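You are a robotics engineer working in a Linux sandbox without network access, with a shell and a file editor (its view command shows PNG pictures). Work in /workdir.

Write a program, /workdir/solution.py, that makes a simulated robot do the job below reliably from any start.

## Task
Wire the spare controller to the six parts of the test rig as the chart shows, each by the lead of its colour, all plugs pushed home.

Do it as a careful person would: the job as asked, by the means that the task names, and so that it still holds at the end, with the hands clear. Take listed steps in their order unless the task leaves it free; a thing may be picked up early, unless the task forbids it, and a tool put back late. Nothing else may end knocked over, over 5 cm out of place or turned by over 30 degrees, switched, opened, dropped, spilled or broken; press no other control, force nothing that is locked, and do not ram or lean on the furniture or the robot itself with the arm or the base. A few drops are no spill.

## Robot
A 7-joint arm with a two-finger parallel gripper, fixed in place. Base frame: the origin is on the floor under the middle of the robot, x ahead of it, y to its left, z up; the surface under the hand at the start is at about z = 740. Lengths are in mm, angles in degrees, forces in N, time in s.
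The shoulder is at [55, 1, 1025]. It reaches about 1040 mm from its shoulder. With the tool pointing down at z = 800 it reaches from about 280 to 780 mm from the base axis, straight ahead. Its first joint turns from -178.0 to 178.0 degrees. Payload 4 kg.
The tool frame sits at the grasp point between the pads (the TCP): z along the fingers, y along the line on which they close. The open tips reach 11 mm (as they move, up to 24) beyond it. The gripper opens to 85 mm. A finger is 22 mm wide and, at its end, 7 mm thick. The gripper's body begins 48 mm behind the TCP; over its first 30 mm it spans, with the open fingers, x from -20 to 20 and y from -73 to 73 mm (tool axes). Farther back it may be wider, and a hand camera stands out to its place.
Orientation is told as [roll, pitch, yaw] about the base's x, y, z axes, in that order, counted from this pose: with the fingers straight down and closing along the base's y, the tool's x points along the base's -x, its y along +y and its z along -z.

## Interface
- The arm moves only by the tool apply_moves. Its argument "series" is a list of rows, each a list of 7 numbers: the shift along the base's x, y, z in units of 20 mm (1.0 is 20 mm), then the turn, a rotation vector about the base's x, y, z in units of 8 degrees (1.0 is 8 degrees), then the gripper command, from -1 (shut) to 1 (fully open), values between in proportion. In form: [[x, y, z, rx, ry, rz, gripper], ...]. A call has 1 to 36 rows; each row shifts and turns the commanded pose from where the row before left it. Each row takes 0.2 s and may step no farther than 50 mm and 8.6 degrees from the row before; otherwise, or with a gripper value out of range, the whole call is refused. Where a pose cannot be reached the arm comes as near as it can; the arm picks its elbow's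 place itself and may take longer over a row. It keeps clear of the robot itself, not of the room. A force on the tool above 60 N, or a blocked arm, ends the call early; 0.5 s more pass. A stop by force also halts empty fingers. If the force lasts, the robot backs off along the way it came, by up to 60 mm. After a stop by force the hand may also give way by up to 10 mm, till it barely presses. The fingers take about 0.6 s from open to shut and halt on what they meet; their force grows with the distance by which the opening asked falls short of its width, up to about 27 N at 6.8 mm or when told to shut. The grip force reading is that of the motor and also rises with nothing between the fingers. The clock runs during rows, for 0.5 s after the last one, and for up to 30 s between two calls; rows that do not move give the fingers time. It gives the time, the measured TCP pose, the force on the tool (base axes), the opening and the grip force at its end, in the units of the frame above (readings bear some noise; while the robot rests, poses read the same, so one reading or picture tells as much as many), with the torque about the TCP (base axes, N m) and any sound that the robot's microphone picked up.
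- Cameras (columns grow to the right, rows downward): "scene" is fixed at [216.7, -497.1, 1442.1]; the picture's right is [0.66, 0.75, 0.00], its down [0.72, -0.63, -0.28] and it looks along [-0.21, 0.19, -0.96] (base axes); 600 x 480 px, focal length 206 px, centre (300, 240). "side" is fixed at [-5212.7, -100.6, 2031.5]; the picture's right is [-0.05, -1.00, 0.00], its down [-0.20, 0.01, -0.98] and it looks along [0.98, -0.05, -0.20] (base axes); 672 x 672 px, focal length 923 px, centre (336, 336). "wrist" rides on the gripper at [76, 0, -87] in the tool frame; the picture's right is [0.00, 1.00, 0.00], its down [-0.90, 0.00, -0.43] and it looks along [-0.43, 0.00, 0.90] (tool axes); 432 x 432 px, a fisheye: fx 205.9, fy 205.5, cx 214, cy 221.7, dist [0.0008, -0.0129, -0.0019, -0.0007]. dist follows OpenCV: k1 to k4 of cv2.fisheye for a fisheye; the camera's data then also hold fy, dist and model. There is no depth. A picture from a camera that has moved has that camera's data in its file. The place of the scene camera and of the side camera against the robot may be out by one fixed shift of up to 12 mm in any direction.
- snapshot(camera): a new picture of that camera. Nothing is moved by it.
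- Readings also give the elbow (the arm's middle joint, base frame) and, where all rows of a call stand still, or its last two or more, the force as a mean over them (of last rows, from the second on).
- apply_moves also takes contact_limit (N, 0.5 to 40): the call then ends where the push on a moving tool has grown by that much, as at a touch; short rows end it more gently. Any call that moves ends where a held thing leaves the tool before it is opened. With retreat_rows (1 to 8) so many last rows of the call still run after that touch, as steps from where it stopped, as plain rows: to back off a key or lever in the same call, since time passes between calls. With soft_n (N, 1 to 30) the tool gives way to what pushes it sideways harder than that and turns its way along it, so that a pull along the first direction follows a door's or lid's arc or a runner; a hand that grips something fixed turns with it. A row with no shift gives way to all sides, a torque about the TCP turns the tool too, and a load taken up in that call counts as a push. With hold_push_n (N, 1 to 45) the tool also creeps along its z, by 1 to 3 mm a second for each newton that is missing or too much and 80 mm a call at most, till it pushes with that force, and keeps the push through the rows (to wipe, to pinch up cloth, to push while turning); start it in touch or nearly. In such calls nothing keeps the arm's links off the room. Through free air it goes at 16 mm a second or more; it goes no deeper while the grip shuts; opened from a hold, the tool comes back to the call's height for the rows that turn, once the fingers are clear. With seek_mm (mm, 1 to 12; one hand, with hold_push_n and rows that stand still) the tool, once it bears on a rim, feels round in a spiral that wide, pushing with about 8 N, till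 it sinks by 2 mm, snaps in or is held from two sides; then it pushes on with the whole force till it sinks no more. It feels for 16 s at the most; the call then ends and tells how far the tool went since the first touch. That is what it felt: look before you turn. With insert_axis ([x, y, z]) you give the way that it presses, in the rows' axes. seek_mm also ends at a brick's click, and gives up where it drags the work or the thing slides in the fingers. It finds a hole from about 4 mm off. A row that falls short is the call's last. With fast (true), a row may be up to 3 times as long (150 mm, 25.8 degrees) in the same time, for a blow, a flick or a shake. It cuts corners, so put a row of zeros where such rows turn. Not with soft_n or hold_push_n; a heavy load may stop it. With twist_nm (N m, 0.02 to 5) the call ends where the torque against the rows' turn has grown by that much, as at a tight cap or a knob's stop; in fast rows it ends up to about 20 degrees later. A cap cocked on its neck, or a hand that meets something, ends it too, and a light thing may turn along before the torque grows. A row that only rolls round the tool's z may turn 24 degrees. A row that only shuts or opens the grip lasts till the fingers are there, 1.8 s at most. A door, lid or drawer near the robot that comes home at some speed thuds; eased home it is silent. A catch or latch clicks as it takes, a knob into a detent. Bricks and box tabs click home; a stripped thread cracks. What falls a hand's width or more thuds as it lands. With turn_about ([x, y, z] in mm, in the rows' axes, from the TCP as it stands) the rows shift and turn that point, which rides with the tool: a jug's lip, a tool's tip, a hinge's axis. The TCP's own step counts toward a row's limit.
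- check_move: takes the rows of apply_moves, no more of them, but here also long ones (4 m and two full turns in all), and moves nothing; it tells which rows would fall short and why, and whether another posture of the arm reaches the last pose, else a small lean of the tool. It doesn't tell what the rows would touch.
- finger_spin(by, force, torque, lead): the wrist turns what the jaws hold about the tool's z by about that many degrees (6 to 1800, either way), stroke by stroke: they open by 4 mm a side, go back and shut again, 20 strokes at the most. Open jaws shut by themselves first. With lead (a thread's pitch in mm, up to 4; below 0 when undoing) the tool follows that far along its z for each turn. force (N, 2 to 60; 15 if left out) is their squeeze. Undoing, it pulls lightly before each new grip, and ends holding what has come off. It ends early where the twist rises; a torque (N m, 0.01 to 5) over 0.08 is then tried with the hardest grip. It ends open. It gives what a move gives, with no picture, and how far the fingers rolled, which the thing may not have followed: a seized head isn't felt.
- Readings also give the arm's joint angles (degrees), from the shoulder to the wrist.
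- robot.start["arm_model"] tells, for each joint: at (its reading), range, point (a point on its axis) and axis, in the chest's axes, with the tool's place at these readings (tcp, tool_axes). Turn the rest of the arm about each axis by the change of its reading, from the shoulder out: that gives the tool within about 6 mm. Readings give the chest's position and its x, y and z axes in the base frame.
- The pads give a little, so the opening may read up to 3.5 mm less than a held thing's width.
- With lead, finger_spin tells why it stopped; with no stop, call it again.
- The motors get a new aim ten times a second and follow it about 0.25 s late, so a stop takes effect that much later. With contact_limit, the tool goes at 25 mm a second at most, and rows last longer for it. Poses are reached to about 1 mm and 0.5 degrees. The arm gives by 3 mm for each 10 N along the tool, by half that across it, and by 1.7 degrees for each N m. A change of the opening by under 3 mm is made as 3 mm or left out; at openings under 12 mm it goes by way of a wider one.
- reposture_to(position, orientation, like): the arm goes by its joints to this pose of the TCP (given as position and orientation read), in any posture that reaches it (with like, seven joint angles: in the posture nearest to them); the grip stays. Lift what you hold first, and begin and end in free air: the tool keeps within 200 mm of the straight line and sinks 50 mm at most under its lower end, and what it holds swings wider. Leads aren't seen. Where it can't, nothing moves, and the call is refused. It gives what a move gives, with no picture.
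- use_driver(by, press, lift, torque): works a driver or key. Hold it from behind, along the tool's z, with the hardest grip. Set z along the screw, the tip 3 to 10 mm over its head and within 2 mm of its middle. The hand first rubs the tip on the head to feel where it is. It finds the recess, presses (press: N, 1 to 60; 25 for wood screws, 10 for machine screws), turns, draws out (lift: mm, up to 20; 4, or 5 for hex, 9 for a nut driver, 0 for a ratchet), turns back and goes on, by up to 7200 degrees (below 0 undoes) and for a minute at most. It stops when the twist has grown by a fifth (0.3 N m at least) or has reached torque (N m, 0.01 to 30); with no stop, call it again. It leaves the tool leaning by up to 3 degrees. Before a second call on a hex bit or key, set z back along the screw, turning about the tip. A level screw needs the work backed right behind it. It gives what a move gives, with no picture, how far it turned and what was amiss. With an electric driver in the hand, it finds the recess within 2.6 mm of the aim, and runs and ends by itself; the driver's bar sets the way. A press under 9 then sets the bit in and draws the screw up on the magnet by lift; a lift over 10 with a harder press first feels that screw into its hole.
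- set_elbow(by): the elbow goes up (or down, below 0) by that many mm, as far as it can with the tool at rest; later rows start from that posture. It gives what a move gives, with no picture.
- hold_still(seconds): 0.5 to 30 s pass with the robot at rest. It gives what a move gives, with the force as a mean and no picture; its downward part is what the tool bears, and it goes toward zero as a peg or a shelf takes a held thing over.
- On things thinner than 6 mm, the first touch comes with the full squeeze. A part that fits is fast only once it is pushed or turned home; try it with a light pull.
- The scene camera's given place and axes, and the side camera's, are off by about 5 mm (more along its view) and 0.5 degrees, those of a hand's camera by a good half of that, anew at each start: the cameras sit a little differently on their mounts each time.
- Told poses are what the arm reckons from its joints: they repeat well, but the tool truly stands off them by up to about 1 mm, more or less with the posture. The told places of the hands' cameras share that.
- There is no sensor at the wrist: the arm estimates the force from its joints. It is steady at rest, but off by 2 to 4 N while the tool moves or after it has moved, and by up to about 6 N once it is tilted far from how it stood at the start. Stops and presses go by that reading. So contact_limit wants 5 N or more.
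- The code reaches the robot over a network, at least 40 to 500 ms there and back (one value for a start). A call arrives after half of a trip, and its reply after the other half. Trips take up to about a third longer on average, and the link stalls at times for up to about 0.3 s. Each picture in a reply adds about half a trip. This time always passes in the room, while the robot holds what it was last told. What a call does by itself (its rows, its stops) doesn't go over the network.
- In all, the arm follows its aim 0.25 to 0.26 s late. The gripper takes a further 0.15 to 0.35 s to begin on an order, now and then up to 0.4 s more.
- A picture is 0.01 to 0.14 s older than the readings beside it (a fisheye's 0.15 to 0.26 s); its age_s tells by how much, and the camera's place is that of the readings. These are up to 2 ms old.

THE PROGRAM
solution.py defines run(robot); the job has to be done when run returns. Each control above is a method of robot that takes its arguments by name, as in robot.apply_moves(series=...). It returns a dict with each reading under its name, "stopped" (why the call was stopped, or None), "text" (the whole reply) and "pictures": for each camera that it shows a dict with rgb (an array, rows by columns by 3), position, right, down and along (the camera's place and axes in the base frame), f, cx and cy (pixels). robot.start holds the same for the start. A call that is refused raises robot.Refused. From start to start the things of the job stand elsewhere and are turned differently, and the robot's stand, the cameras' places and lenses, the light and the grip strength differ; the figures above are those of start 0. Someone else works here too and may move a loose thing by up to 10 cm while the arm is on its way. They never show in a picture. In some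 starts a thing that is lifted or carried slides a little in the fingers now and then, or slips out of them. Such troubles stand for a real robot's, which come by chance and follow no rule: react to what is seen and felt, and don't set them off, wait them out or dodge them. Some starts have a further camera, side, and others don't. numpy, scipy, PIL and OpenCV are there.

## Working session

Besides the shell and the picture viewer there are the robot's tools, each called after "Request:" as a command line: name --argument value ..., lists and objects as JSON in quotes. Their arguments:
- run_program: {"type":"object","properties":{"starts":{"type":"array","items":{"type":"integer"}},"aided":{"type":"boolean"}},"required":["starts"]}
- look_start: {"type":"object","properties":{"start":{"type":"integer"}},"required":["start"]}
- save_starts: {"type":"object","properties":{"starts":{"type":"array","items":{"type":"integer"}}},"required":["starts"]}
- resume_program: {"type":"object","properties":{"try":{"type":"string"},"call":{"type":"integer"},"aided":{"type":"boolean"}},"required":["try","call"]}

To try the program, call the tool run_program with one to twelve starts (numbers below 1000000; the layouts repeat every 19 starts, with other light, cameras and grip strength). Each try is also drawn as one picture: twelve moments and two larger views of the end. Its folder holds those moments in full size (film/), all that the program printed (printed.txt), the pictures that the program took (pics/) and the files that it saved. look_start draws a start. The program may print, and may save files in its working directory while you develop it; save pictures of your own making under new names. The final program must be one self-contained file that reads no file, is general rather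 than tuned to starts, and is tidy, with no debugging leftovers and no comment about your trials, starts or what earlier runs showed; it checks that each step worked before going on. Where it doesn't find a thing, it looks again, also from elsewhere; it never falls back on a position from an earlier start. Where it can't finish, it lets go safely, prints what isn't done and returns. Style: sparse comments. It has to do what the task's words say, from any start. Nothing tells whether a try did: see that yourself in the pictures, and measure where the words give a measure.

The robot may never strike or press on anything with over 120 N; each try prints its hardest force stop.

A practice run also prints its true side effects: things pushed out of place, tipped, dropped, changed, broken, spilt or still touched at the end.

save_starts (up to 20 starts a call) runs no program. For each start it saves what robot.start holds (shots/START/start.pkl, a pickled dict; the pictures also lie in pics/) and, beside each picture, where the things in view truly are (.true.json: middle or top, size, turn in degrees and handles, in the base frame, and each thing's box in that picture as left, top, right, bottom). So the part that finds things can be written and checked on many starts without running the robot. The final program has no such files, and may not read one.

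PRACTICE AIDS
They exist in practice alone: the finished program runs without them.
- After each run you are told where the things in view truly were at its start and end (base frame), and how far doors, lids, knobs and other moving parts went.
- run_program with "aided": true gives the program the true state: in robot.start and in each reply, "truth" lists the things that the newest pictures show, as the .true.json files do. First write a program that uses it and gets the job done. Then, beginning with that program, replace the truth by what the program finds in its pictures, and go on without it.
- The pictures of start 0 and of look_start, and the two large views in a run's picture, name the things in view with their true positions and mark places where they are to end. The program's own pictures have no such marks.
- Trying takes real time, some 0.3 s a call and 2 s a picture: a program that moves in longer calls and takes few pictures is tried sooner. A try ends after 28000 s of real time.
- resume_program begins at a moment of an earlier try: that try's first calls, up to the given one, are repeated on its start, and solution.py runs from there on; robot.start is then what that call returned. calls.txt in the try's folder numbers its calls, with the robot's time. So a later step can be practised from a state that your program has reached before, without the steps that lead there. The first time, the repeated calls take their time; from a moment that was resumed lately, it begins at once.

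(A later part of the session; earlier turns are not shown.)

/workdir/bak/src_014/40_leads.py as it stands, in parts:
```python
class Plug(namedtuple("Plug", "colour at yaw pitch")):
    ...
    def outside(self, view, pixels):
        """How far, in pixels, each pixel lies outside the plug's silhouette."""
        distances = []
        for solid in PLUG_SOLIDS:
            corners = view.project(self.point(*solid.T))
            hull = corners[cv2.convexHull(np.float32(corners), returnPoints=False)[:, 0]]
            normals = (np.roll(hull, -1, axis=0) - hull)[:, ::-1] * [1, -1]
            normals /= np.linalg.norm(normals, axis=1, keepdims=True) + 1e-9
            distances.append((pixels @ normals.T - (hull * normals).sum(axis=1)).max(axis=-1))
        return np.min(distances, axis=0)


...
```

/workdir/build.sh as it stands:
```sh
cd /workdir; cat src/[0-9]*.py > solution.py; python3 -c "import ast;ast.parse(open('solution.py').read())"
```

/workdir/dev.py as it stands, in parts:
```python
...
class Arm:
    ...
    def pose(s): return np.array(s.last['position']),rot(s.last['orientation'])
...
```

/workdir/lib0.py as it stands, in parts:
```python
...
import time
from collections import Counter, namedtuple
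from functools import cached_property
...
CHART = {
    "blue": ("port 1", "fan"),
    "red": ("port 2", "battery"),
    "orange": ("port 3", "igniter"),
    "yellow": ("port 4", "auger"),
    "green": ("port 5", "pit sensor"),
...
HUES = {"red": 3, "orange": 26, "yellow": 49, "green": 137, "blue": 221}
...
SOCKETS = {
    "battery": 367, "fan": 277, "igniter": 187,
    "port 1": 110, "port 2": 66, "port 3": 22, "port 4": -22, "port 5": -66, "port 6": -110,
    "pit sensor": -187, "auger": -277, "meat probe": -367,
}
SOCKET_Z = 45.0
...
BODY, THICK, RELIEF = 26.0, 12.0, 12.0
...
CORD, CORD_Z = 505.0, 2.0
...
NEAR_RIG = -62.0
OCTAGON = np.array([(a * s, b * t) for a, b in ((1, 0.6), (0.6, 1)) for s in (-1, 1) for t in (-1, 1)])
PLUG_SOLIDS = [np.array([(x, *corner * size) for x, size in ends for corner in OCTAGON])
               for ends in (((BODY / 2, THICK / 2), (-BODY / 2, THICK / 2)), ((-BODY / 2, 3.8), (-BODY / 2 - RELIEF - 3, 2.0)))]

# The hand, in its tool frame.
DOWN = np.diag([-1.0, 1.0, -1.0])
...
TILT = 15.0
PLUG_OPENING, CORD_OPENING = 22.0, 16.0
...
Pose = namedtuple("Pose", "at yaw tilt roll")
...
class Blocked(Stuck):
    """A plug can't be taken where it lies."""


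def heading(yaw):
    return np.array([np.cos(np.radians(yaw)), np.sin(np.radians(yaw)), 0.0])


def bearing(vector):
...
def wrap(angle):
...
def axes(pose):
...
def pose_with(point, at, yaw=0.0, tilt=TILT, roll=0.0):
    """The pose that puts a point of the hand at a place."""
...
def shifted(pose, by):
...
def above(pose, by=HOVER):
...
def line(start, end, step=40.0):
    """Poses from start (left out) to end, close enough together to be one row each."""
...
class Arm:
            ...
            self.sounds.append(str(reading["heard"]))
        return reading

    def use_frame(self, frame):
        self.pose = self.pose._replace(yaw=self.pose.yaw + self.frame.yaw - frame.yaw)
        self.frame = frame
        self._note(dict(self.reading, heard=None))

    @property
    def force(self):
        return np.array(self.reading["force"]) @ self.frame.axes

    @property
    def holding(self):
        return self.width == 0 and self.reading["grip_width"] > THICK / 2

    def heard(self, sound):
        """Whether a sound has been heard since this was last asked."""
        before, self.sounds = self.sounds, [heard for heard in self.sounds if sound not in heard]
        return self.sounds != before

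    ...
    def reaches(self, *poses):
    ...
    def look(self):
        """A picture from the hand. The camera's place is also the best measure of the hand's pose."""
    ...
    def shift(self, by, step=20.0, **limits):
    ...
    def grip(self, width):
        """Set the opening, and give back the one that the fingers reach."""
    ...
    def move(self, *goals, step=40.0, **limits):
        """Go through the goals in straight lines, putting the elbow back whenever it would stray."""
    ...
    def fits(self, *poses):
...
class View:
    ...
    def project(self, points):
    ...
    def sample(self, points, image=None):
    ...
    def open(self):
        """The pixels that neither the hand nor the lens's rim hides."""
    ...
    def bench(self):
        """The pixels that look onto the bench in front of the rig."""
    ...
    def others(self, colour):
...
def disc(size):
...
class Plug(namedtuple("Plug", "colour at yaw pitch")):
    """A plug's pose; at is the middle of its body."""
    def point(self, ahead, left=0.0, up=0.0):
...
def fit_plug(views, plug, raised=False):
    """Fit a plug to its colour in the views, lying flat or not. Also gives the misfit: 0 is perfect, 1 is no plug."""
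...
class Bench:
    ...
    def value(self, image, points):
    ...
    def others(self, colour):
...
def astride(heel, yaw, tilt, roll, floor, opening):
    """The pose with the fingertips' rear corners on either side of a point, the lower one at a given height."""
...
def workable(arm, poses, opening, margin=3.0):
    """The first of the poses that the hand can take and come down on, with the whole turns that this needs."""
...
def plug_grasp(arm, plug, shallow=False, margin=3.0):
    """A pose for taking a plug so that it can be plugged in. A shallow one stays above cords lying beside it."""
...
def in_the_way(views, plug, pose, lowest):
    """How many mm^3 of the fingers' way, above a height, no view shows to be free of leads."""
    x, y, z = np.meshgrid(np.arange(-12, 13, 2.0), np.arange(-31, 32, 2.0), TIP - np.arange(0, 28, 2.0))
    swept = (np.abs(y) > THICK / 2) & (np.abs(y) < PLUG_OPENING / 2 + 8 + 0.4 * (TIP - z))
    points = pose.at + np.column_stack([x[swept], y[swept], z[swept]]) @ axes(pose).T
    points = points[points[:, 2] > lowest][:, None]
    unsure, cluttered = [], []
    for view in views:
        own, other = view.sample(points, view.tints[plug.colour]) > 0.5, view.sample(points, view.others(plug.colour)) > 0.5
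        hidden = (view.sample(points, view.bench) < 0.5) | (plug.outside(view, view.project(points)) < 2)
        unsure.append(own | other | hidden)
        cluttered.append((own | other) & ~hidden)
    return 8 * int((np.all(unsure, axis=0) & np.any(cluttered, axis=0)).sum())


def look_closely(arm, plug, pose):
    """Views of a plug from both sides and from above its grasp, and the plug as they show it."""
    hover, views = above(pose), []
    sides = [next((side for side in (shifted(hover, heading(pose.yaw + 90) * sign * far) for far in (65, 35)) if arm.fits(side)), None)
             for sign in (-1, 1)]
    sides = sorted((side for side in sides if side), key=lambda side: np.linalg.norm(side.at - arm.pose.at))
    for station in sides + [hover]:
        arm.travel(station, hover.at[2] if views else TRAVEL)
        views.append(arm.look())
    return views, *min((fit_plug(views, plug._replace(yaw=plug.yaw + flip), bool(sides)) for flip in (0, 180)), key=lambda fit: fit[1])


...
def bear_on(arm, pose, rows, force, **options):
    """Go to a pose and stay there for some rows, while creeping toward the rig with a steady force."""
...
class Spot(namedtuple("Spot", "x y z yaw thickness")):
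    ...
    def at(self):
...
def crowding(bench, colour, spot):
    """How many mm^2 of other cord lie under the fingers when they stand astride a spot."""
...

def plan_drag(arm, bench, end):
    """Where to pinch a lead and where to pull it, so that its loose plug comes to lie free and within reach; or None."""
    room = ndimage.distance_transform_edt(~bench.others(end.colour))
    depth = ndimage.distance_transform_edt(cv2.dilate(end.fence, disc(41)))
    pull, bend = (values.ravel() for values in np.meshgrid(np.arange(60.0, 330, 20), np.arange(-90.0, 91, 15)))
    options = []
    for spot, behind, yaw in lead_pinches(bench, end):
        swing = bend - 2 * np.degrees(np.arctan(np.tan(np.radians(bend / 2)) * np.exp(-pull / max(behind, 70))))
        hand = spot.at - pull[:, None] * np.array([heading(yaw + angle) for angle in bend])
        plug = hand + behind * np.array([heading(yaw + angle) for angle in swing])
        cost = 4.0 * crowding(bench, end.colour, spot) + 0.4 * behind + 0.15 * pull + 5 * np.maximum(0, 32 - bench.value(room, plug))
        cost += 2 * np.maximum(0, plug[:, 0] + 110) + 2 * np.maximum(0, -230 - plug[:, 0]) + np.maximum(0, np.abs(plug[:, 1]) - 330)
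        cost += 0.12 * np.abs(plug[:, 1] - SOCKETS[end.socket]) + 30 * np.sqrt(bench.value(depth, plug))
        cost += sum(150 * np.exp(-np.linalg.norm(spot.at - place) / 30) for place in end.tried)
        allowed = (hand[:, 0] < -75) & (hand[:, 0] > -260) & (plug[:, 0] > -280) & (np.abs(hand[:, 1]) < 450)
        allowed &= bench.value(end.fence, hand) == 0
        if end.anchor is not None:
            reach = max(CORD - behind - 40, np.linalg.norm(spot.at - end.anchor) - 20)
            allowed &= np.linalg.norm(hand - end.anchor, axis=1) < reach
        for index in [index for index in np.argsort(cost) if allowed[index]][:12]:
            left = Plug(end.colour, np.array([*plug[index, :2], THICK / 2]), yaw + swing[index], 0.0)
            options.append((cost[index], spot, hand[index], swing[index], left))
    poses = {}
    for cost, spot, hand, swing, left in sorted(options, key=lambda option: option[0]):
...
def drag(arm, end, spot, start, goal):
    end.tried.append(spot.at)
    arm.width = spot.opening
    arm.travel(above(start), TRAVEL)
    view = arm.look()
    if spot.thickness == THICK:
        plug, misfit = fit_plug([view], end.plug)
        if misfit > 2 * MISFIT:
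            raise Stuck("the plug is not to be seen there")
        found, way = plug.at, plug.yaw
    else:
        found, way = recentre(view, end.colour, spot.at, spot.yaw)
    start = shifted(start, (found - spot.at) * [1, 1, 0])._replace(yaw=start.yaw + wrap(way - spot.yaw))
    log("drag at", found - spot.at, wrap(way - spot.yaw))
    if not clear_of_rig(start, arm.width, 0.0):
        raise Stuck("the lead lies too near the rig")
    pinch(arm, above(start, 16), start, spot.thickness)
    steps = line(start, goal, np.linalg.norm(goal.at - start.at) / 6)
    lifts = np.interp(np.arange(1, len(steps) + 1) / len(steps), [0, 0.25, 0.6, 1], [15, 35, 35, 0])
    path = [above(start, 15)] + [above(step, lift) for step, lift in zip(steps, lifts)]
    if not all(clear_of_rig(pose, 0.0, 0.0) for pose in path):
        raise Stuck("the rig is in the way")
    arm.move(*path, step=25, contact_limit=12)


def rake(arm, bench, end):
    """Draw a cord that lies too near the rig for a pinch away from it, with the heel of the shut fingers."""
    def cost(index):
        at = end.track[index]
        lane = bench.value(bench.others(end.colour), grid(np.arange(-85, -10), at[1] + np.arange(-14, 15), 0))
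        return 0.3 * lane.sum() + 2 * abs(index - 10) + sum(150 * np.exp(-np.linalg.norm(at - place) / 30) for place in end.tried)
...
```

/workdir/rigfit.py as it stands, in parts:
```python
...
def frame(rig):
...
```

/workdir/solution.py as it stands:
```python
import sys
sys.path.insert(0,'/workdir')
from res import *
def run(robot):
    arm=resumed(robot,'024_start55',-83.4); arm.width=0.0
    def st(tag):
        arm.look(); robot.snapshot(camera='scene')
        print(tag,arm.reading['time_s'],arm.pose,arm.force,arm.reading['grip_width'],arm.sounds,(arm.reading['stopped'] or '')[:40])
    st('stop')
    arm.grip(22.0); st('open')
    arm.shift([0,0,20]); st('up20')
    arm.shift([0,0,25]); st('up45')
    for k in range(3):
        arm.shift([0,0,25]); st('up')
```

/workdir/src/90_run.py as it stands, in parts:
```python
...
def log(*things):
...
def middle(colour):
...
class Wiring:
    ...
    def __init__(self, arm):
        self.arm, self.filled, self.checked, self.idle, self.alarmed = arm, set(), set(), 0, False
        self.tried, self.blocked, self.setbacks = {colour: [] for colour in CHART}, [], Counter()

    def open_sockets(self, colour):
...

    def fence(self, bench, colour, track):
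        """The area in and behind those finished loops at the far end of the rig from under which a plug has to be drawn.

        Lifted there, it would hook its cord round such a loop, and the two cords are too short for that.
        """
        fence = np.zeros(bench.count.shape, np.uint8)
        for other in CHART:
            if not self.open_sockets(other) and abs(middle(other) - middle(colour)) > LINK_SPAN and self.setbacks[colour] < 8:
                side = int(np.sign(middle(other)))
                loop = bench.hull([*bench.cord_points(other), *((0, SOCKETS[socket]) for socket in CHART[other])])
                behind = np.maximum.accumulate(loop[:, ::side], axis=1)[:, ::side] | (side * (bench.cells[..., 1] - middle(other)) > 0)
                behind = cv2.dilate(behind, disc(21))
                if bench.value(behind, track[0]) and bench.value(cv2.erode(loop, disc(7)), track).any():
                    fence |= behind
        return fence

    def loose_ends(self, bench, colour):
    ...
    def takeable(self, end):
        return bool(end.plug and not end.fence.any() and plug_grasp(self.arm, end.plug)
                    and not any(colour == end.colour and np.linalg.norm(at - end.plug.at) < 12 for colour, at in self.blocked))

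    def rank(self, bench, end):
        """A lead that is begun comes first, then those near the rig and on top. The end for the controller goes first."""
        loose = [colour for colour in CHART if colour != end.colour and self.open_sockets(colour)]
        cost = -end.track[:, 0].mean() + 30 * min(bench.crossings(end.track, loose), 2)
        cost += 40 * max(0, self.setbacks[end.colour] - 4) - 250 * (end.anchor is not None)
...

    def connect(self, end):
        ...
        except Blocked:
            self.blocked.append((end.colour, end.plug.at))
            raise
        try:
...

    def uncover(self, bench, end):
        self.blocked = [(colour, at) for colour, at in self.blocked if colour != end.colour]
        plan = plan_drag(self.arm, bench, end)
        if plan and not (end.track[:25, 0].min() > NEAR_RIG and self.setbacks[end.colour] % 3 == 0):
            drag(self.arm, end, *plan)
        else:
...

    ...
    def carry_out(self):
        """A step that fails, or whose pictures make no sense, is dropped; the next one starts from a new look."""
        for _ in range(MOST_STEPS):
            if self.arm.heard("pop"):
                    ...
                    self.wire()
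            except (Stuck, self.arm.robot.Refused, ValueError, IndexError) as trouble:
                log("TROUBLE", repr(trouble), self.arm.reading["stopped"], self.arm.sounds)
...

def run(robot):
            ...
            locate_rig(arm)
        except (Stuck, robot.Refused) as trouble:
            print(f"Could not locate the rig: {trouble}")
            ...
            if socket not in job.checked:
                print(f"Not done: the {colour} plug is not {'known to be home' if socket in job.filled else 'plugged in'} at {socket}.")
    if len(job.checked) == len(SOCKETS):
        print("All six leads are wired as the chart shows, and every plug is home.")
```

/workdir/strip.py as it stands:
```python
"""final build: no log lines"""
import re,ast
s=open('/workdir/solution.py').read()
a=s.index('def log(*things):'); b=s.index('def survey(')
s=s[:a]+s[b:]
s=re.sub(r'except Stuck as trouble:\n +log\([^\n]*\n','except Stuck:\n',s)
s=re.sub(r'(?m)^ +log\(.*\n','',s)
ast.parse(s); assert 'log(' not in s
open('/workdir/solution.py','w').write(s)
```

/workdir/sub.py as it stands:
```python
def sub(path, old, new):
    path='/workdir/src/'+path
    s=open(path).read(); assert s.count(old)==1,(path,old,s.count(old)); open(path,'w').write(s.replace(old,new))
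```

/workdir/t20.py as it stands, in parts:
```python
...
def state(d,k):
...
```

```bash
cd /workdir && python3 - <<'E'
from sub import sub
sub('60_drag.py','''def plan_drag(arm, bench, end):
    """Where to pinch a lead and where to pull it, so that its loose plug comes to lie free and within reach; or None."""
''','''def overrun(bench, cords, start, goals):
    """For each goal, how far the fingers would sweep one of the cords along on their way there."""
    ways = goals - start
    met = bench.value(cords, start + np.linspace(0, 1, 60)[:, None, None] * ways)
    return np.maximum.accumulate(met).mean(axis=0) * np.linalg.norm(ways, axis=1)


def plan_drag(arm, bench, end, finished):
    """Where to pinch a lead and where to pull it, so that its loose plug comes to lie free and within reach; or None."""
    loops = cv2.dilate(sum((bench.masks[colour] for colour in finished), 0 * bench.count), disc(5)) > 0
''')
sub('60_drag.py','''        cost += sum(150 * np.exp(-np.linalg.norm(spot.at - place) / 30) for place in end.tried)
        allowed''','''        cost += sum(150 * np.exp(-np.linalg.norm(spot.at - place) / 30) for place in end.tried)
        cost += W * np.maximum(0, overrun(bench, loops, spot.at, hand) - 30)
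        allowed''')
sub('60_drag.py','''    arm.move(*path, step=25, contact_limit=12)
''','''    try:
        arm.move(*path, step=25, contact_limit=12)
    finally:
        # A cord that was caught on the way clings to the fingers until it goes slack.
        arm.grip(CORD_OPENING if spot.thickness < THICK else PLUG_OPENING)
        arm.shift([0, 0, 20])
        arm.run(line(arm.pose, above(start, 45), 25)[:4])
''')
sub('90_run.py','''        plan = plan_drag(self.arm, bench, end)
''','''        plan = plan_drag(self.arm, bench, end, self.finished)
''')
sub('90_run.py','''    def fence(self, bench, colour, track):''','''    @property
    def finished(self):
        return [colour for colour in CHART if not self.open_sockets(colour)]

    def fence(self, bench, colour, track):''')
sub('90_run.py','''        for other in CHART:
            if not self.open_sockets(other) and abs(''','''        for other in self.finished:
            if abs(''')
sub('90_run.py','''        loose = [colour for colour in CHART if colour != end.colour and self.open_sockets(colour)]
''','''        loose = [colour for colour in CHART if colour not in (end.colour, *self.finished)]
''')
E
sh build.sh; cp solution.py lib0.py
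cat > t21.py <<'E'
from t20 import *
lib0.log=lambda *a:None
np.set_printoptions(precision=0,suppress=True,linewidth=200)
for d in sys.argv[1:]:
    t=open(d+'/log.txt').read()
    steps=[s for s in re.split(r'\nT ',t)[1:] if ' check ' not in s.split('\n')[0]]
    for k,s in enumerate(steps):
        if 'drag plan' not in s: continue
        arm,job,b=state(d,k)
        col=s.split()[1]
        if not job.finished: continue
        ends=[e for e in job.loose_ends(b,col) if e.socket in s.split('\n')[0]]
        if not ends: continue
        e=ends[0]
        loops=cv2.dilate(sum((b.masks[c] for c in job.finished),0*b.count),disc(5))>0
        out=[]
        for W in (0,2.0):
            lib0.W=W; rec=[]; lib0.log=lambda *a:rec.append(a)
            p=plan_drag(arm,b,e,job.finished)
            if p is None: out.append('None'); break
            o=overrun(b,loops,p[0].at,np.array([[*p[2].at[:2],2]]))[0]
            out.append(f"c{rec[0][1]} {p[0].at[:2]}>{p[2].at[:2]} over {o:.0f} plug {rec[0][-1][:2]}")
            if o<30: break
        if len(out)>1: print(d[5:],k,col,'F' if e.fence.any() else '-','STOP' if 'short' in s else '',*out,sep=' | ',flush=True)
E
(python3 t21.py runs/021_* > v/o1.txt 2>&1 &) ; python3 t21.py runs/024_* > v/o2.txt 2>&1; sleep 45; cat v/o1.txt v/o2.txt
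```

```text
021_start20 | 15 | yellow | - |  | c133 [-275.  -87.]>[-75. -74.] over 147 plug [-230. -279.] | c135 [-275.  -87.]>[-104.  -29.] over 0 plug [-231. -253.]
021_start21 | 20 | green | F |  | c158 [-133.   33.]>[-111. -246.] over 112 plug [-132.   19.] | c160 [-133.   33.]>[-254. -219.] over 0 plug [-186.   37.]
021_start27 | 13 | white | F |  | c52 [-133. -117.]>[ -79. -201.] over 32 plug [-113. -119.] | c55 [-133. -117.]>[ -79. -201.] over 32 plug [-113. -119.]
021_start30 | 14 | red | - |  | c191 [-164.  165.]>[-88. 230.] over 70 plug [-170.  -38.] | c200 [-144.  216.]>[-95. 280.] over 0 plug [-174.  -48.]
021_start32 | 19 | yellow | - |  | c24 [-260. -410.]>[-165. -281.] over 48 plug [-165. -281.] | c35 [-260. -410.]>[-213. -345.] over 0 plug [-213. -345.]
021_start33 | 15 | blue | - |  | c67 [-220.  157.]>[-101.  264.] over 131 plug [-152.  201.] | c97 [-233.  219.]>[-224.  379.] over 0 plug [-219.  234.]
021_start34 | 6 | blue | F |  | c89 [-77.  21.]>[-171.  174.] over 63 plug [-117.   49.] | c90 [-77.  21.]>[-179.  117.] over 30 plug [-110.   -2.]
024_start38 | 11 | white | F |  | c73 [-177.   10.]>[-182. -110.] over 48 plug [-186.   -5.] | c74 [-177.   10.]>[-241.  -91.] over 0 plug [-210.    9.]
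024_start39 | 11 | white | F |  | c106 [-182.  -79.]>[-175. -278.] over 133 plug [-182.  -93.] | c161 [-154. -209.]>[-131. -408.] over 0 plug [-168.  -89.]
024_start47 | 16 | yellow | - |  | c96 [-240.   45.]>[-111. -180.] over 182 plug [-171.  -66.] | c130 [-240.   45.]>[-204.  -90.] over 0 plug [-237.   35.]
024_start50 | 12 | white | F |  | c79 [-158.   -9.]>[-164. -149.] over 49 plug [-169.  -28.] | c80 [-158.   -9.]>[-200. -143.] over 23 plug [-183.  -23.]
024_start53 | 7 | blue | F |  | c67 [-74. -35.]>[-136.  176.] over 176 plug [-114.   98.] | c96 [-78.  37.]>[-175.  188.] over 18 plug [-115.   48.]
024_start53 | 10 | white | F | STOP | c144 [-168. -159.]>[-110. -392.] over 220 plug [-146. -130.] | c163 [-155. -205.]>[ -86. -435.] over 0 plug [-138. -126.]
024_start53 | 11 | white | F |  | c71 [-133. -169.]>[-113. -287.] over 34 plug [-132. -175.] | c75 [-136. -153.]>[-152. -312.] over 21 plug [-147. -216.]
024_start53 | 13 | white | - |  | c82 [-191. -245.]>[-131. -325.] over 60 plug [-118. -181.] | c88 [-202. -257.]>[-143. -337.] over 0 plug [-119. -178.]
024_start55 | 4 | green | - |  | c45 [-66. 228.]>[-175.  111.] over 139 plug [-175.  111.] | c49 [-66. 228.]>[-181.  193.] over 0 plug [-181.  193.]
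024_start55 | 9 | blue | F | STOP | c98 [-93. -67.]>[-176.   69.] over 109 plug [-114.  -53.] | c143 [-112.   16.]>[-191.  155.] over 16 plug [-105.  -53.]
024_start55 | 10 | blue | F |  | c107 [-97. -52.]>[-165.  178.] over 208 plug [-122.   31.] | c201 [-112.    8.]>[-114.  248.] over 48 plug [-93.  32.]
024_start55 | 11 | blue | F | STOP | c110 [-100.  -46.]>[-164.  186.] over 204 plug [-121.   31.] | c213 [-111.   24.]>[-105.  204.] over 27 plug [-85. -28.]
024_start56 | 13 | orange | - |  | c89 [-143.  337.]>[-170.  200.] over 86 plug [-122.  320.] | c102 [-143.  337.]>[-259.  260.] over 0 plug [-159.  341.]
```

```bash
cd /workdir && python3 - <<'E'
from sub import sub
sub('60_drag.py','cost += W * np','cost += 2 * np')
sub('60_drag.py','arm.grip(CORD_OPENING if spot.thickness < THICK else PLUG_OPENING)','arm.grip(spot.opening)')
E
sh build.sh; cp solution.py lib0.py; python3 strip.py; awk 'length>120 {print FILENAME":"FNR": "length}' solution.py | wc -l; grep -n "" src/*.py | awk -F: '{l=$0; sub(/^[^:]*:[^:]*:/,"",l); if (length(l)>120 && l !~ /^ *log\(/) print $0}'; python3 -m pyflakes solution.py; which black ruff flake8
```

```text
33
src/00_head.py:52:               for ends in (((BODY / 2, THICK / 2), (-BODY / 2, THICK / 2)), ((-BODY / 2, 3.8), (-BODY / 2 - RELIEF - 3, 2.0)))]
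src/10_arm.py:47:                slope = np.vstack([slope, np.r_[np.cross(lines[:3], points[3] - points[:3]) @ across / 1000, np.zeros(4)]])
src/10_arm.py:67:        return bool(np.all(joints > [-165, 5, 15, 10, 30, -112, -168]) and np.all(joints < [165, 115, 165, 143, 168, -18, 168]))
src/10_arm.py:224:        bypasses = [[Pose(np.array([x, y, height]), yaw, tilt, 0.0)] for x in (-140, -110, -200) for tilt in (TILT, 0.0, -TILT)]
src/30_rig.py:11:        mask = (near & (chroma > 0.22) & (np.abs(wrap(hue - HUES[colour])) < (10 if HUES[colour] < 90 else 25))).astype(np.uint8)
src/30_rig.py:124:    for ahead, aside, height in ((0, 0, 230), (40, 120, 200), (40, -120, 200), (90, 0, 200), (0, 250, 220), (0, -250, 220)):
src/40_leads.py:8:        """How far, in pixels, each pixel lies outside the plug's silhouette. Of a white plug only the lit top stands out."""
src/40_leads.py:12:            corners = view.project(self.point(ahead, left, np.maximum(up, 0.4 * up.max()) if self.colour == "white" else up))
src/40_leads.py:23:        return Plug(plug.colour, plug.at + [*values[:2], values[4] * raised], plug.yaw + values[2], plug.pitch + values[5] * raised)
src/40_leads.py:66:    track = np.column_stack([np.interp(even, along, track[:, 0]), np.interp(even, along, track[:, 1]), np.full(len(even), CORD_Z)])
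src/40_leads.py:79:        self.tints = {colour: np.choose(self.source, [view.sample(self.cells, view.tints[colour]) for view in views]) * self.seen
src/50_hand.py:14:            for yaw in sorted((wrap(pose.yaw) + turns for turns in (-360, 0, 360) if abs(wrap(pose.yaw) + turns) < 250), key=abs):
src/50_hand.py:26:    return workable(arm, (astride(heel, plug.yaw, tilt + plug.pitch, roll, floor, PLUG_OPENING) for roll in rolls), PLUG_OPENING, margin)
src/50_hand.py:37:        own, other = view.sample(points, view.tints[plug.colour]) > 0.5, view.sample(points, view.others(plug.colour)) > 0.5
src/50_hand.py:47:    sides = [next((side for side in (shifted(hover, heading(pose.yaw + 90) * sign * far) for far in (65, 35)) if arm.fits(side)), None)
src/50_hand.py:53:    return views, *min((fit_plug(views, plug._replace(yaw=plug.yaw + flip), bool(sides)) for flip in (0, 180)), key=lambda fit: fit[1])
src/50_hand.py:121:    arm.run(line(arm.pose, pose) + [pose] * rows, hold_push_n=force, insert_axis=arm.frame.axes[:, 0].tolist(), **options)
src/50_hand.py:126:    """Feel for the hole if the pin has missed it, and rock the plug if it has jammed. Returns whether it snapped home."""
src/50_hand.py:133:            pose = pose_with(tip, arm.pose.at + axes(arm.pose) @ tip, start.yaw, max(start.tilt + swing, 5.0), start.roll)
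src/50_hand.py:143:    """A pose in which a plug in the hand points into the rig with its nose at a place, rolled if that helps to reach."""
src/50_hand.py:145:    return next((pose for pose in poses if arm.reaches(shifted(pose, [15, 0, 0]), shifted(pose, [-70, 0, 25]))), poses[-1])
src/60_drag.py:25:        if abs(wrap(bearing(ahead - here) - bearing(here - behind))) < 25 and bench.value(bench.masks[colour], track[index - 2:index + 3]).all():
src/60_drag.py:56:    """Where to pinch a lead and where to pull it, so that its loose plug comes to lie free and within reach; or None."""
src/60_drag.py:66:        cost = 4.0 * crowding(bench, end.colour, spot) + 0.4 * behind + 0.15 * pull + 5 * np.maximum(0, 32 - bench.value(room, plug))
src/60_drag.py:67:        cost += 2 * np.maximum(0, plug[:, 0] + 110) + 2 * np.maximum(0, -230 - plug[:, 0]) + np.maximum(0, np.abs(plug[:, 1]) - 330)
src/60_drag.py:94:    guesses = [(at + aside * heading(yaw + 90), yaw + swing) for aside in np.arange(-12.0, 13) for swing in range(-20, 21, 5)]
src/60_drag.py:138:        return 0.3 * lane.sum() + 2 * abs(index - 10) + sum(150 * np.exp(-np.linalg.norm(at - place) / 30) for place in end.tried)
src/90_run.py:8:                      [round(float(x), 1) if isinstance(x, (float, np.floating)) else str(x) for x in t] if isinstance(t, tuple) else t for t in things), file=file)
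src/90_run.py:46:        """The area in and behind those finished loops at the far end of the rig from under which a plug has to be drawn.
src/90_run.py:55:                behind = np.maximum.accumulate(loop[:, ::side], axis=1)[:, ::side] | (side * (bench.cells[..., 1] - middle(other)) > 0)
src/90_run.py:65:        anchors = [np.array([-BODY - RELIEF, SOCKETS[socket], SOCKET_Z]) for socket in CHART[colour] if socket in self.filled]
src/90_run.py:79:                    and not any(colour == end.colour and np.linalg.norm(at - end.plug.at) < 12 for colour, at in self.blocked))
src/90_run.py:82:        """A lead that is begun comes first, then those near the rig and on top. The end for the controller goes first."""
src/90_run.py:176:                print(f"Not done: the {colour} plug is not {'known to be home' if socket in job.filled else 'plugged in'} at {socket}.")
python3.13: No module named pyflakes
which: no black in (/usr/local/sbin:/usr/local/bin:/usr/sbin:/usr/bin:/sbin:/bin)
which: no ruff in (/usr/local/sbin:/usr/local/bin:/usr/sbin:/usr/bin:/sbin:/bin)
which: no flake8 in (/usr/local/sbin:/usr/local/bin:/usr/sbin:/usr/bin:/sbin:/bin)
```

```bash
cd /workdir && cp -r src bak/src_024 && python3 - <<'E'
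from sub import sub
sub('00_head.py','''PLUG_SOLIDS = [np.array([(x, *corner * size) for x, size in ends for corner in OCTAGON])
               for ends in (((BODY / 2, THICK / 2), (-BODY / 2, THICK / 2)), ((-BODY / 2, 3.8), (-BODY / 2 - RELIEF - 3, 2.0)))]
''','''PLUG_SOLIDS = [np.array([(x, *corner * size) for x, size in ends for corner in OCTAGON])
               for ends in (((BODY / 2, THICK / 2), (-BODY / 2, THICK / 2)),
                            ((-BODY / 2, 3.8), (-BODY / 2 - RELIEF - 3, 2.0)))]
''')
sub('00_head.py','''    """A plug can't be taken where it lies."""
''','''    """A plug can't be taken where it lies."""


# Pictures that make no sense show up as failed fits and empty selections.
MISHAPS = (Stuck, ValueError, IndexError)
''')
sub('10_arm.py','''                slope = np.vstack([slope, np.r_[np.cross(lines[:3], points[3] - points[:3]) @ across / 1000, np.zeros(4)]])
''','''                sway = np.cross(lines[:3], points[3] - points[:3]) @ across / 1000
                slope = np.vstack([slope, np.r_[sway, np.zeros(4)]])
''')
sub('10_arm.py','''        return bool(np.all(joints > [-165, 5, 15, 10, 30, -112, -168]) and np.all(joints < [165, 115, 165, 143, 168, -18, 168]))
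''','''        lowest, highest = [-165, 5, 15, 10, 30, -112, -168], [165, 115, 165, 143, 168, -18, 168]
        return bool(np.all(joints > lowest) and np.all(joints < highest))
''')
sub('10_arm.py','''        bypasses = [[Pose(np.array([x, y, height]), yaw, tilt, 0.0)] for x in (-140, -110, -200) for tilt in (TILT, 0.0, -TILT)]
''','''        bypasses = [[Pose(np.array([x, y, height]), yaw, tilt, 0.0)]
                    for x in (-140, -110, -200) for tilt in (TILT, 0.0, -TILT)]
''')
sub('30_rig.py','''        mask = (near & (chroma > 0.22) & (np.abs(wrap(hue - HUES[colour])) < (10 if HUES[colour] < 90 else 25))).astype(np.uint8)
''','''        leeway = 10 if HUES[colour] < 90 else 25
        mask = np.uint8(near & (chroma > 0.22) & (np.abs(wrap(hue - HUES[colour])) < leeway))
''')
sub('30_rig.py','''    for ahead, aside, height in ((0, 0, 230), (40, 120, 200), (40, -120, 200), (90, 0, 200), (0, 250, 220), (0, -250, 220)):
''','''    stations = ((0, 0, 230), (40, 120, 200), (40, -120, 200), (90, 0, 200), (0, 250, 220), (0, -250, 220))
    for ahead, aside, height in stations:
''')
sub('40_leads.py','''        """How far, in pixels, each pixel lies outside the plug's silhouette. Of a white plug only the lit top stands out."""
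''','''        """How far, in pixels, each pixel lies outside the plug's silhouette."""
''')
sub('40_leads.py','''            corners = view.project(self.point(ahead, left, np.maximum(up, 0.4 * up.max()) if self.colour == "white" else up))
''','''            if self.colour == "white":  # only its lit top stands out from the bench
                up = np.maximum(up, 0.4 * up.max())
            corners = view.project(self.point(ahead, left, up))
''')
sub('40_leads.py','''        return Plug(plug.colour, plug.at + [*values[:2], values[4] * raised], plug.yaw + values[2], plug.pitch + values[5] * raised)
''','''        x, y, yaw, _, z, pitch = values
        return Plug(plug.colour, plug.at + [x, y, z * raised], plug.yaw + yaw, plug.pitch + pitch * raised)
''')
sub('40_leads.py','''    track = np.column_stack([np.interp(even, along, track[:, 0]), np.interp(even, along, track[:, 1]), np.full(len(even), CORD_Z)])
''','''    track = np.column_stack([*(np.interp(even, along, column) for column in track.T), np.full(len(even), CORD_Z)])
''')
sub('40_leads.py','''        self.tints = {colour: np.choose(self.source, [view.sample(self.cells, view.tints[colour]) for view in views]) * self.seen
                      for colour in CHART}
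        self.masks = {}
        for colour, tint in self.tints.items():
''','''        self.tints, self.masks = {}, {}
        for colour in CHART:
            tints = [view.sample(self.cells, view.tints[colour]) for view in views]
            tint = self.tints[colour] = np.choose(self.source, tints) * self.seen
''')
sub('50_hand.py','''            for yaw in sorted((wrap(pose.yaw) + turns for turns in (-360, 0, 360) if abs(wrap(pose.yaw) + turns) < 250), key=abs):
                if arm.reaches(pose._replace(yaw=yaw), above(pose._replace(yaw=yaw))):
                    return pose._replace(yaw=yaw)
''','''            for yaw in sorted((wrap(pose.yaw) + turns for turns in (-360, 0, 360)), key=abs):
                if abs(yaw) < 250 and arm.reaches(pose._replace(yaw=yaw), above(pose._replace(yaw=yaw))):
                    return pose._replace(yaw=yaw)
''')
sub('50_hand.py','''    return workable(arm, (astride(heel, plug.yaw, tilt + plug.pitch, roll, floor, PLUG_OPENING) for roll in rolls), PLUG_OPENING, margin)
''','''    poses = (astride(heel, plug.yaw, tilt + plug.pitch, roll, floor, PLUG_OPENING) for roll in rolls)
    return workable(arm, poses, PLUG_OPENING, margin)
''')
sub('50_hand.py','''        own, other = view.sample(points, view.tints[plug.colour]) > 0.5, view.sample(points, view.others(plug.colour)) > 0.5
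        hidden''','''        lead = np.maximum(view.sample(points, view.tints[plug.colour]), view.sample(points, view.others(plug.colour)))
        hidden''')
sub('50_hand.py','''        unsure.append(own | other | hidden)
        cluttered.append((own | other) & ~hidden)
''','''        unsure.append((lead > 0.5) | hidden)
        cluttered.append((lead > 0.5) & ~hidden)
''')
sub('50_hand.py','''    hover, views = above(pose), []
    sides = [next((side for side in (shifted(hover, heading(pose.yaw + 90) * sign * far) for far in (65, 35)) if arm.fits(side)), None)
             for sign in (-1, 1)]
    sides = sorted((side for side in sides if side), key=lambda side: np.linalg.norm(side.at - arm.pose.at))
''','''    hover, sides, views = above(pose), [], []
    for way in (-heading(pose.yaw + 90), heading(pose.yaw + 90)):
        sides += [side for side in (shifted(hover, 65 * way), shifted(hover, 35 * way)) if arm.fits(side)][:1]
    sides.sort(key=lambda side: np.linalg.norm(side.at - arm.pose.at))
''')
sub('50_hand.py','''    return views, *min((fit_plug(views, plug._replace(yaw=plug.yaw + flip), bool(sides)) for flip in (0, 180)), key=lambda fit: fit[1])
''','''    fits = [fit_plug(views, plug._replace(yaw=plug.yaw + flip), bool(sides)) for flip in (0, 180)]
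    return views, *min(fits, key=lambda fit: fit[1])
''')
sub('50_hand.py','''    arm.run(line(arm.pose, pose) + [pose] * rows, hold_push_n=force, insert_axis=arm.frame.axes[:, 0].tolist(), **options)
''','''    inward = arm.frame.axes[:, 0].tolist()
    arm.run(line(arm.pose, pose) + [pose] * rows, hold_push_n=force, insert_axis=inward, **options)
''')
sub('50_hand.py','''    """Feel for the hole if the pin has missed it, and rock the plug if it has jammed. Returns whether it snapped home."""
''','''    """Feel for the hole if the pin has missed it, and rock the plug if it jams. Returns whether it snapped home."""
''')
sub('50_hand.py','''            pose = pose_with(tip, arm.pose.at + axes(arm.pose) @ tip, start.yaw, max(start.tilt + swing, 5.0), start.roll)
            snapped = bear_on(arm, pose, 5, force)
''','''            pivot, tilt = arm.pose.at + axes(arm.pose) @ tip, max(start.tilt + swing, 5.0)
            snapped = bear_on(arm, pose_with(tip, pivot, start.yaw, tilt, start.roll), 5, force)
''')
sub('50_hand.py','''    """A pose in which a plug in the hand points into the rig with its nose at a place, rolled if that helps to reach."""
''','''    """A pose in which a held plug points into the rig with its nose at a place, rolled if that helps to reach."""
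''')
sub('50_hand.py','''    return next((pose for pose in poses if arm.reaches(shifted(pose, [15, 0, 0]), shifted(pose, [-70, 0, 25]))), poses[-1])
''','''    reached = (pose for pose in poses if arm.reaches(shifted(pose, [15, 0, 0]), shifted(pose, [-70, 0, 25])))
    return next(reached, poses[-1])
''')
sub('60_drag.py','''        if abs(wrap(bearing(ahead - here) - bearing(here - behind))) < 25 and bench.value(bench.masks[colour], track[index - 2:index + 3]).all():
''','''        straight = abs(wrap(bearing(ahead - here) - bearing(here - behind))) < 25
        if straight and bench.value(bench.masks[colour], track[index - 2:index + 3]).all():
''')
sub('60_drag.py','''    """Where to pinch a lead and where to pull it, so that its loose plug comes to lie free and within reach; or None."""
''','''    """Where to pinch a lead and where to pull it, so that its plug comes to lie free and within reach; or None."""
''')
sub('60_drag.py','''        cost = 4.0 * crowding(bench, end.colour, spot) + 0.4 * behind + 0.15 * pull + 5 * np.maximum(0, 32 - bench.value(room, plug))
        cost += 2 * np.maximum(0, plug[:, 0] + 110) + 2 * np.maximum(0, -230 - plug[:, 0]) + np.maximum(0, np.abs(plug[:, 1]) - 330)
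        cost += 0.12 * np.abs(plug[:, 1] - SOCKETS[end.socket]) + 30 * np.sqrt(bench.value(depth, plug))
        cost += sum(150 * np.exp(-np.linalg.norm(spot.at - place) / 30) for place in end.tried)
        cost += 2 * np.maximum(0, overrun(bench, loops, spot.at, hand) - 30)
''','''        cost = 4.0 * crowding(bench, end.colour, spot) + staleness(end, spot.at) + 0.4 * behind + 0.15 * pull
        cost += 2 * excess(overrun(bench, loops, spot.at, hand), 30)
        cost += 5 * excess(32, bench.value(room, plug)) + 30 * np.sqrt(bench.value(depth, plug))
        cost += 2 * excess(np.abs(plug[:, 0] + 170), 60) + excess(np.abs(plug[:, 1]), 330)
        cost += 0.12 * np.abs(plug[:, 1] - SOCKETS[end.socket])
''')
sub('60_drag.py','''def overrun(bench''','''def excess(value, limit):
    return np.maximum(0, value - limit)


def staleness(end, at):
    """A cost for going back to where a lead has been tried already."""
    return sum(150 * np.exp(-np.linalg.norm(at - place) / 30) for place in end.tried)


def overrun(bench''')
sub('60_drag.py','''    guesses = [(at + aside * heading(yaw + 90), yaw + swing) for aside in np.arange(-12.0, 13) for swing in range(-20, 21, 5)]
''','''    guesses = [(at + aside * heading(yaw + 90), yaw + swing) for aside in range(-12, 13) for swing in range(-20, 21, 5)]
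''')
sub('60_drag.py',''' + sum(150 * np.exp(-np.linalg.norm(at - place) / 30) for place in end.tried)

    arm.width''',''' + staleness(end, at)

    arm.width''')
sub('90_run.py','''        """The area in and behind those finished loops at the far end of the rig from under which a plug has to be drawn.
''','''        """The area in and behind the finished loops at the rig's far end from under which a plug has to be drawn.
''')
sub('90_run.py','''                behind = np.maximum.accumulate(loop[:, ::side], axis=1)[:, ::side] | (side * (bench.cells[..., 1] - middle(other)) > 0)
                behind = cv2.dilate(behind, disc(21))
''','''                behind = np.maximum.accumulate(loop[:, ::side], axis=1)[:, ::side]
                behind = cv2.dilate(behind | (side * (bench.cells[..., 1] - middle(other)) > 0), disc(21))
''')
sub('90_run.py','''        anchors = [np.array([-BODY - RELIEF, SOCKETS[socket], SOCKET_Z]) for socket in CHART[colour] if socket in self.filled]
''','''        anchors = [np.array([-BODY - RELIEF, SOCKETS[socket], SOCKET_Z]) for socket in self.filled & set(CHART[colour])]
''')
sub('90_run.py','''        return bool(end.plug and not end.fence.any() and plug_grasp(self.arm, end.plug)
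                    and not any(colour == end.colour and np.linalg.norm(at - end.plug.at) < 12 for colour, at in self.blocked))
''','''        return bool(end.plug and not end.fence.any() and plug_grasp(self.arm, end.plug)
                    and all(np.linalg.norm(at - end.plug.at) >= 12 for at in self.blocked[end.colour]))
''')
sub('90_run.py','''            self.blocked.append((end.colour, end.plug.at))
''','''            self.blocked[end.colour].append(end.plug.at)
''')
sub('90_run.py','''        self.blocked = [(colour, at) for colour, at in self.blocked if colour != end.colour]
''','''        self.blocked[end.colour].clear()
''')
sub('90_run.py','''        self.arm, self.filled, self.checked, self.idle, self.alarmed = arm, set(), set(), 0, False
        self.tried, self.blocked, self.setbacks = {colour: [] for colour in CHART}, [], Counter()
''','''        self.arm, self.filled, self.checked = arm, set(), set()
        self.idle, self.setbacks, self.alarmed = 0, Counter(), False
        self.tried, self.blocked = defaultdict(list), defaultdict(list)
''')
sub('00_head.py','from collections import Counter, namedtuple','from collections import Counter, defaultdict, namedtuple')
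sub('90_run.py','''        """A lead that is begun comes first, then those near the rig and on top. The end for the controller goes first."""
''','''        """A lead that is begun comes first, then those near the rig and on top; of its ends, the controller's."""
''')
sub('90_run.py','''        """A step that fails, or whose pictures make no sense, is dropped; the next one starts from a new look."""
''','''        """A step that fails is dropped, and the next one starts from a new look."""
''')
sub('90_run.py','except (Stuck, self.arm.robot.Refused, ValueError, IndexError) as trouble:','except (*MISHAPS, self.arm.robot.Refused) as trouble:')
sub('90_run.py','except (Stuck, robot.Refused) as trouble:','except (*MISHAPS, robot.Refused) as trouble:')
sub('90_run.py','''                print(f"Not done: the {colour} plug is not {'known to be home' if socket in job.filled else 'plugged in'} at {socket}.")
''','''                state = "may not be home" if socket in job.filled else "is not in"
                print(f"Not done: the {colour} plug for {socket} {state}.")
''')
sub('90_run.py','''        if plan and not (end.track[:25, 0].min() > NEAR_RIG and self.setbacks[end.colour] % 3 == 0):
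''','''        hugs_rig = end.track[:25, 0].min() > NEAR_RIG
        if plan and not (hugs_rig and self.setbacks[end.colour] % 3 == 0):
''')
E
sh build.sh; cp solution.py lib0.py; python3 strip.py; awk 'length>120 {print FNR": "$0}' solution.py; sh build.sh
python3 t21.py runs/024_start55 runs/024_start53; python3 t20.py 024_start55:0 024_start55:9 024_start41:3
```

```text
024_start55 | 10 | blue | F |  | c201 [-112.    8.]>[-114.  248.] over 48 plug [-93.  32.] | c201 [-112.    8.]>[-114.  248.] over 48 plug [-93.  32.]
024_start55:0 orange port 3 True False
2.2
024_start55:9 blue port 1 False TrueTraceback (most recent call last):
  File "/workdir/t20.py", line 33, in <module>
    plan=None if job.takeable(e) else plan_drag(arm,b,e)
                                      ~~~~~~~~~^^^^^^^^^
TypeError: plan_drag() missing 1 required positional argument: 'finished'
```

```bash
cd /workdir && sed -i 's/plan_drag(arm,b,e)$/plan_drag(arm,b,e,job.finished)/' t20.py && python3 t20.py 024_start55:9 | cut -c1-200; sh build.sh; cp solution.py bak/sol_026.py
```

```text
024_start55:9 blue port 1 False True
    drag plan 143 [-112.   16.    2.  -75.    4.] Pose(at=array([-112.,   16.,   25.]), yaw=np.float64(-74.5016234989473), tilt=0.0, roll=0.0) Pose(at=array([-191.,  155.,   29.]), yaw=np.float64(-66.
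1.2
```

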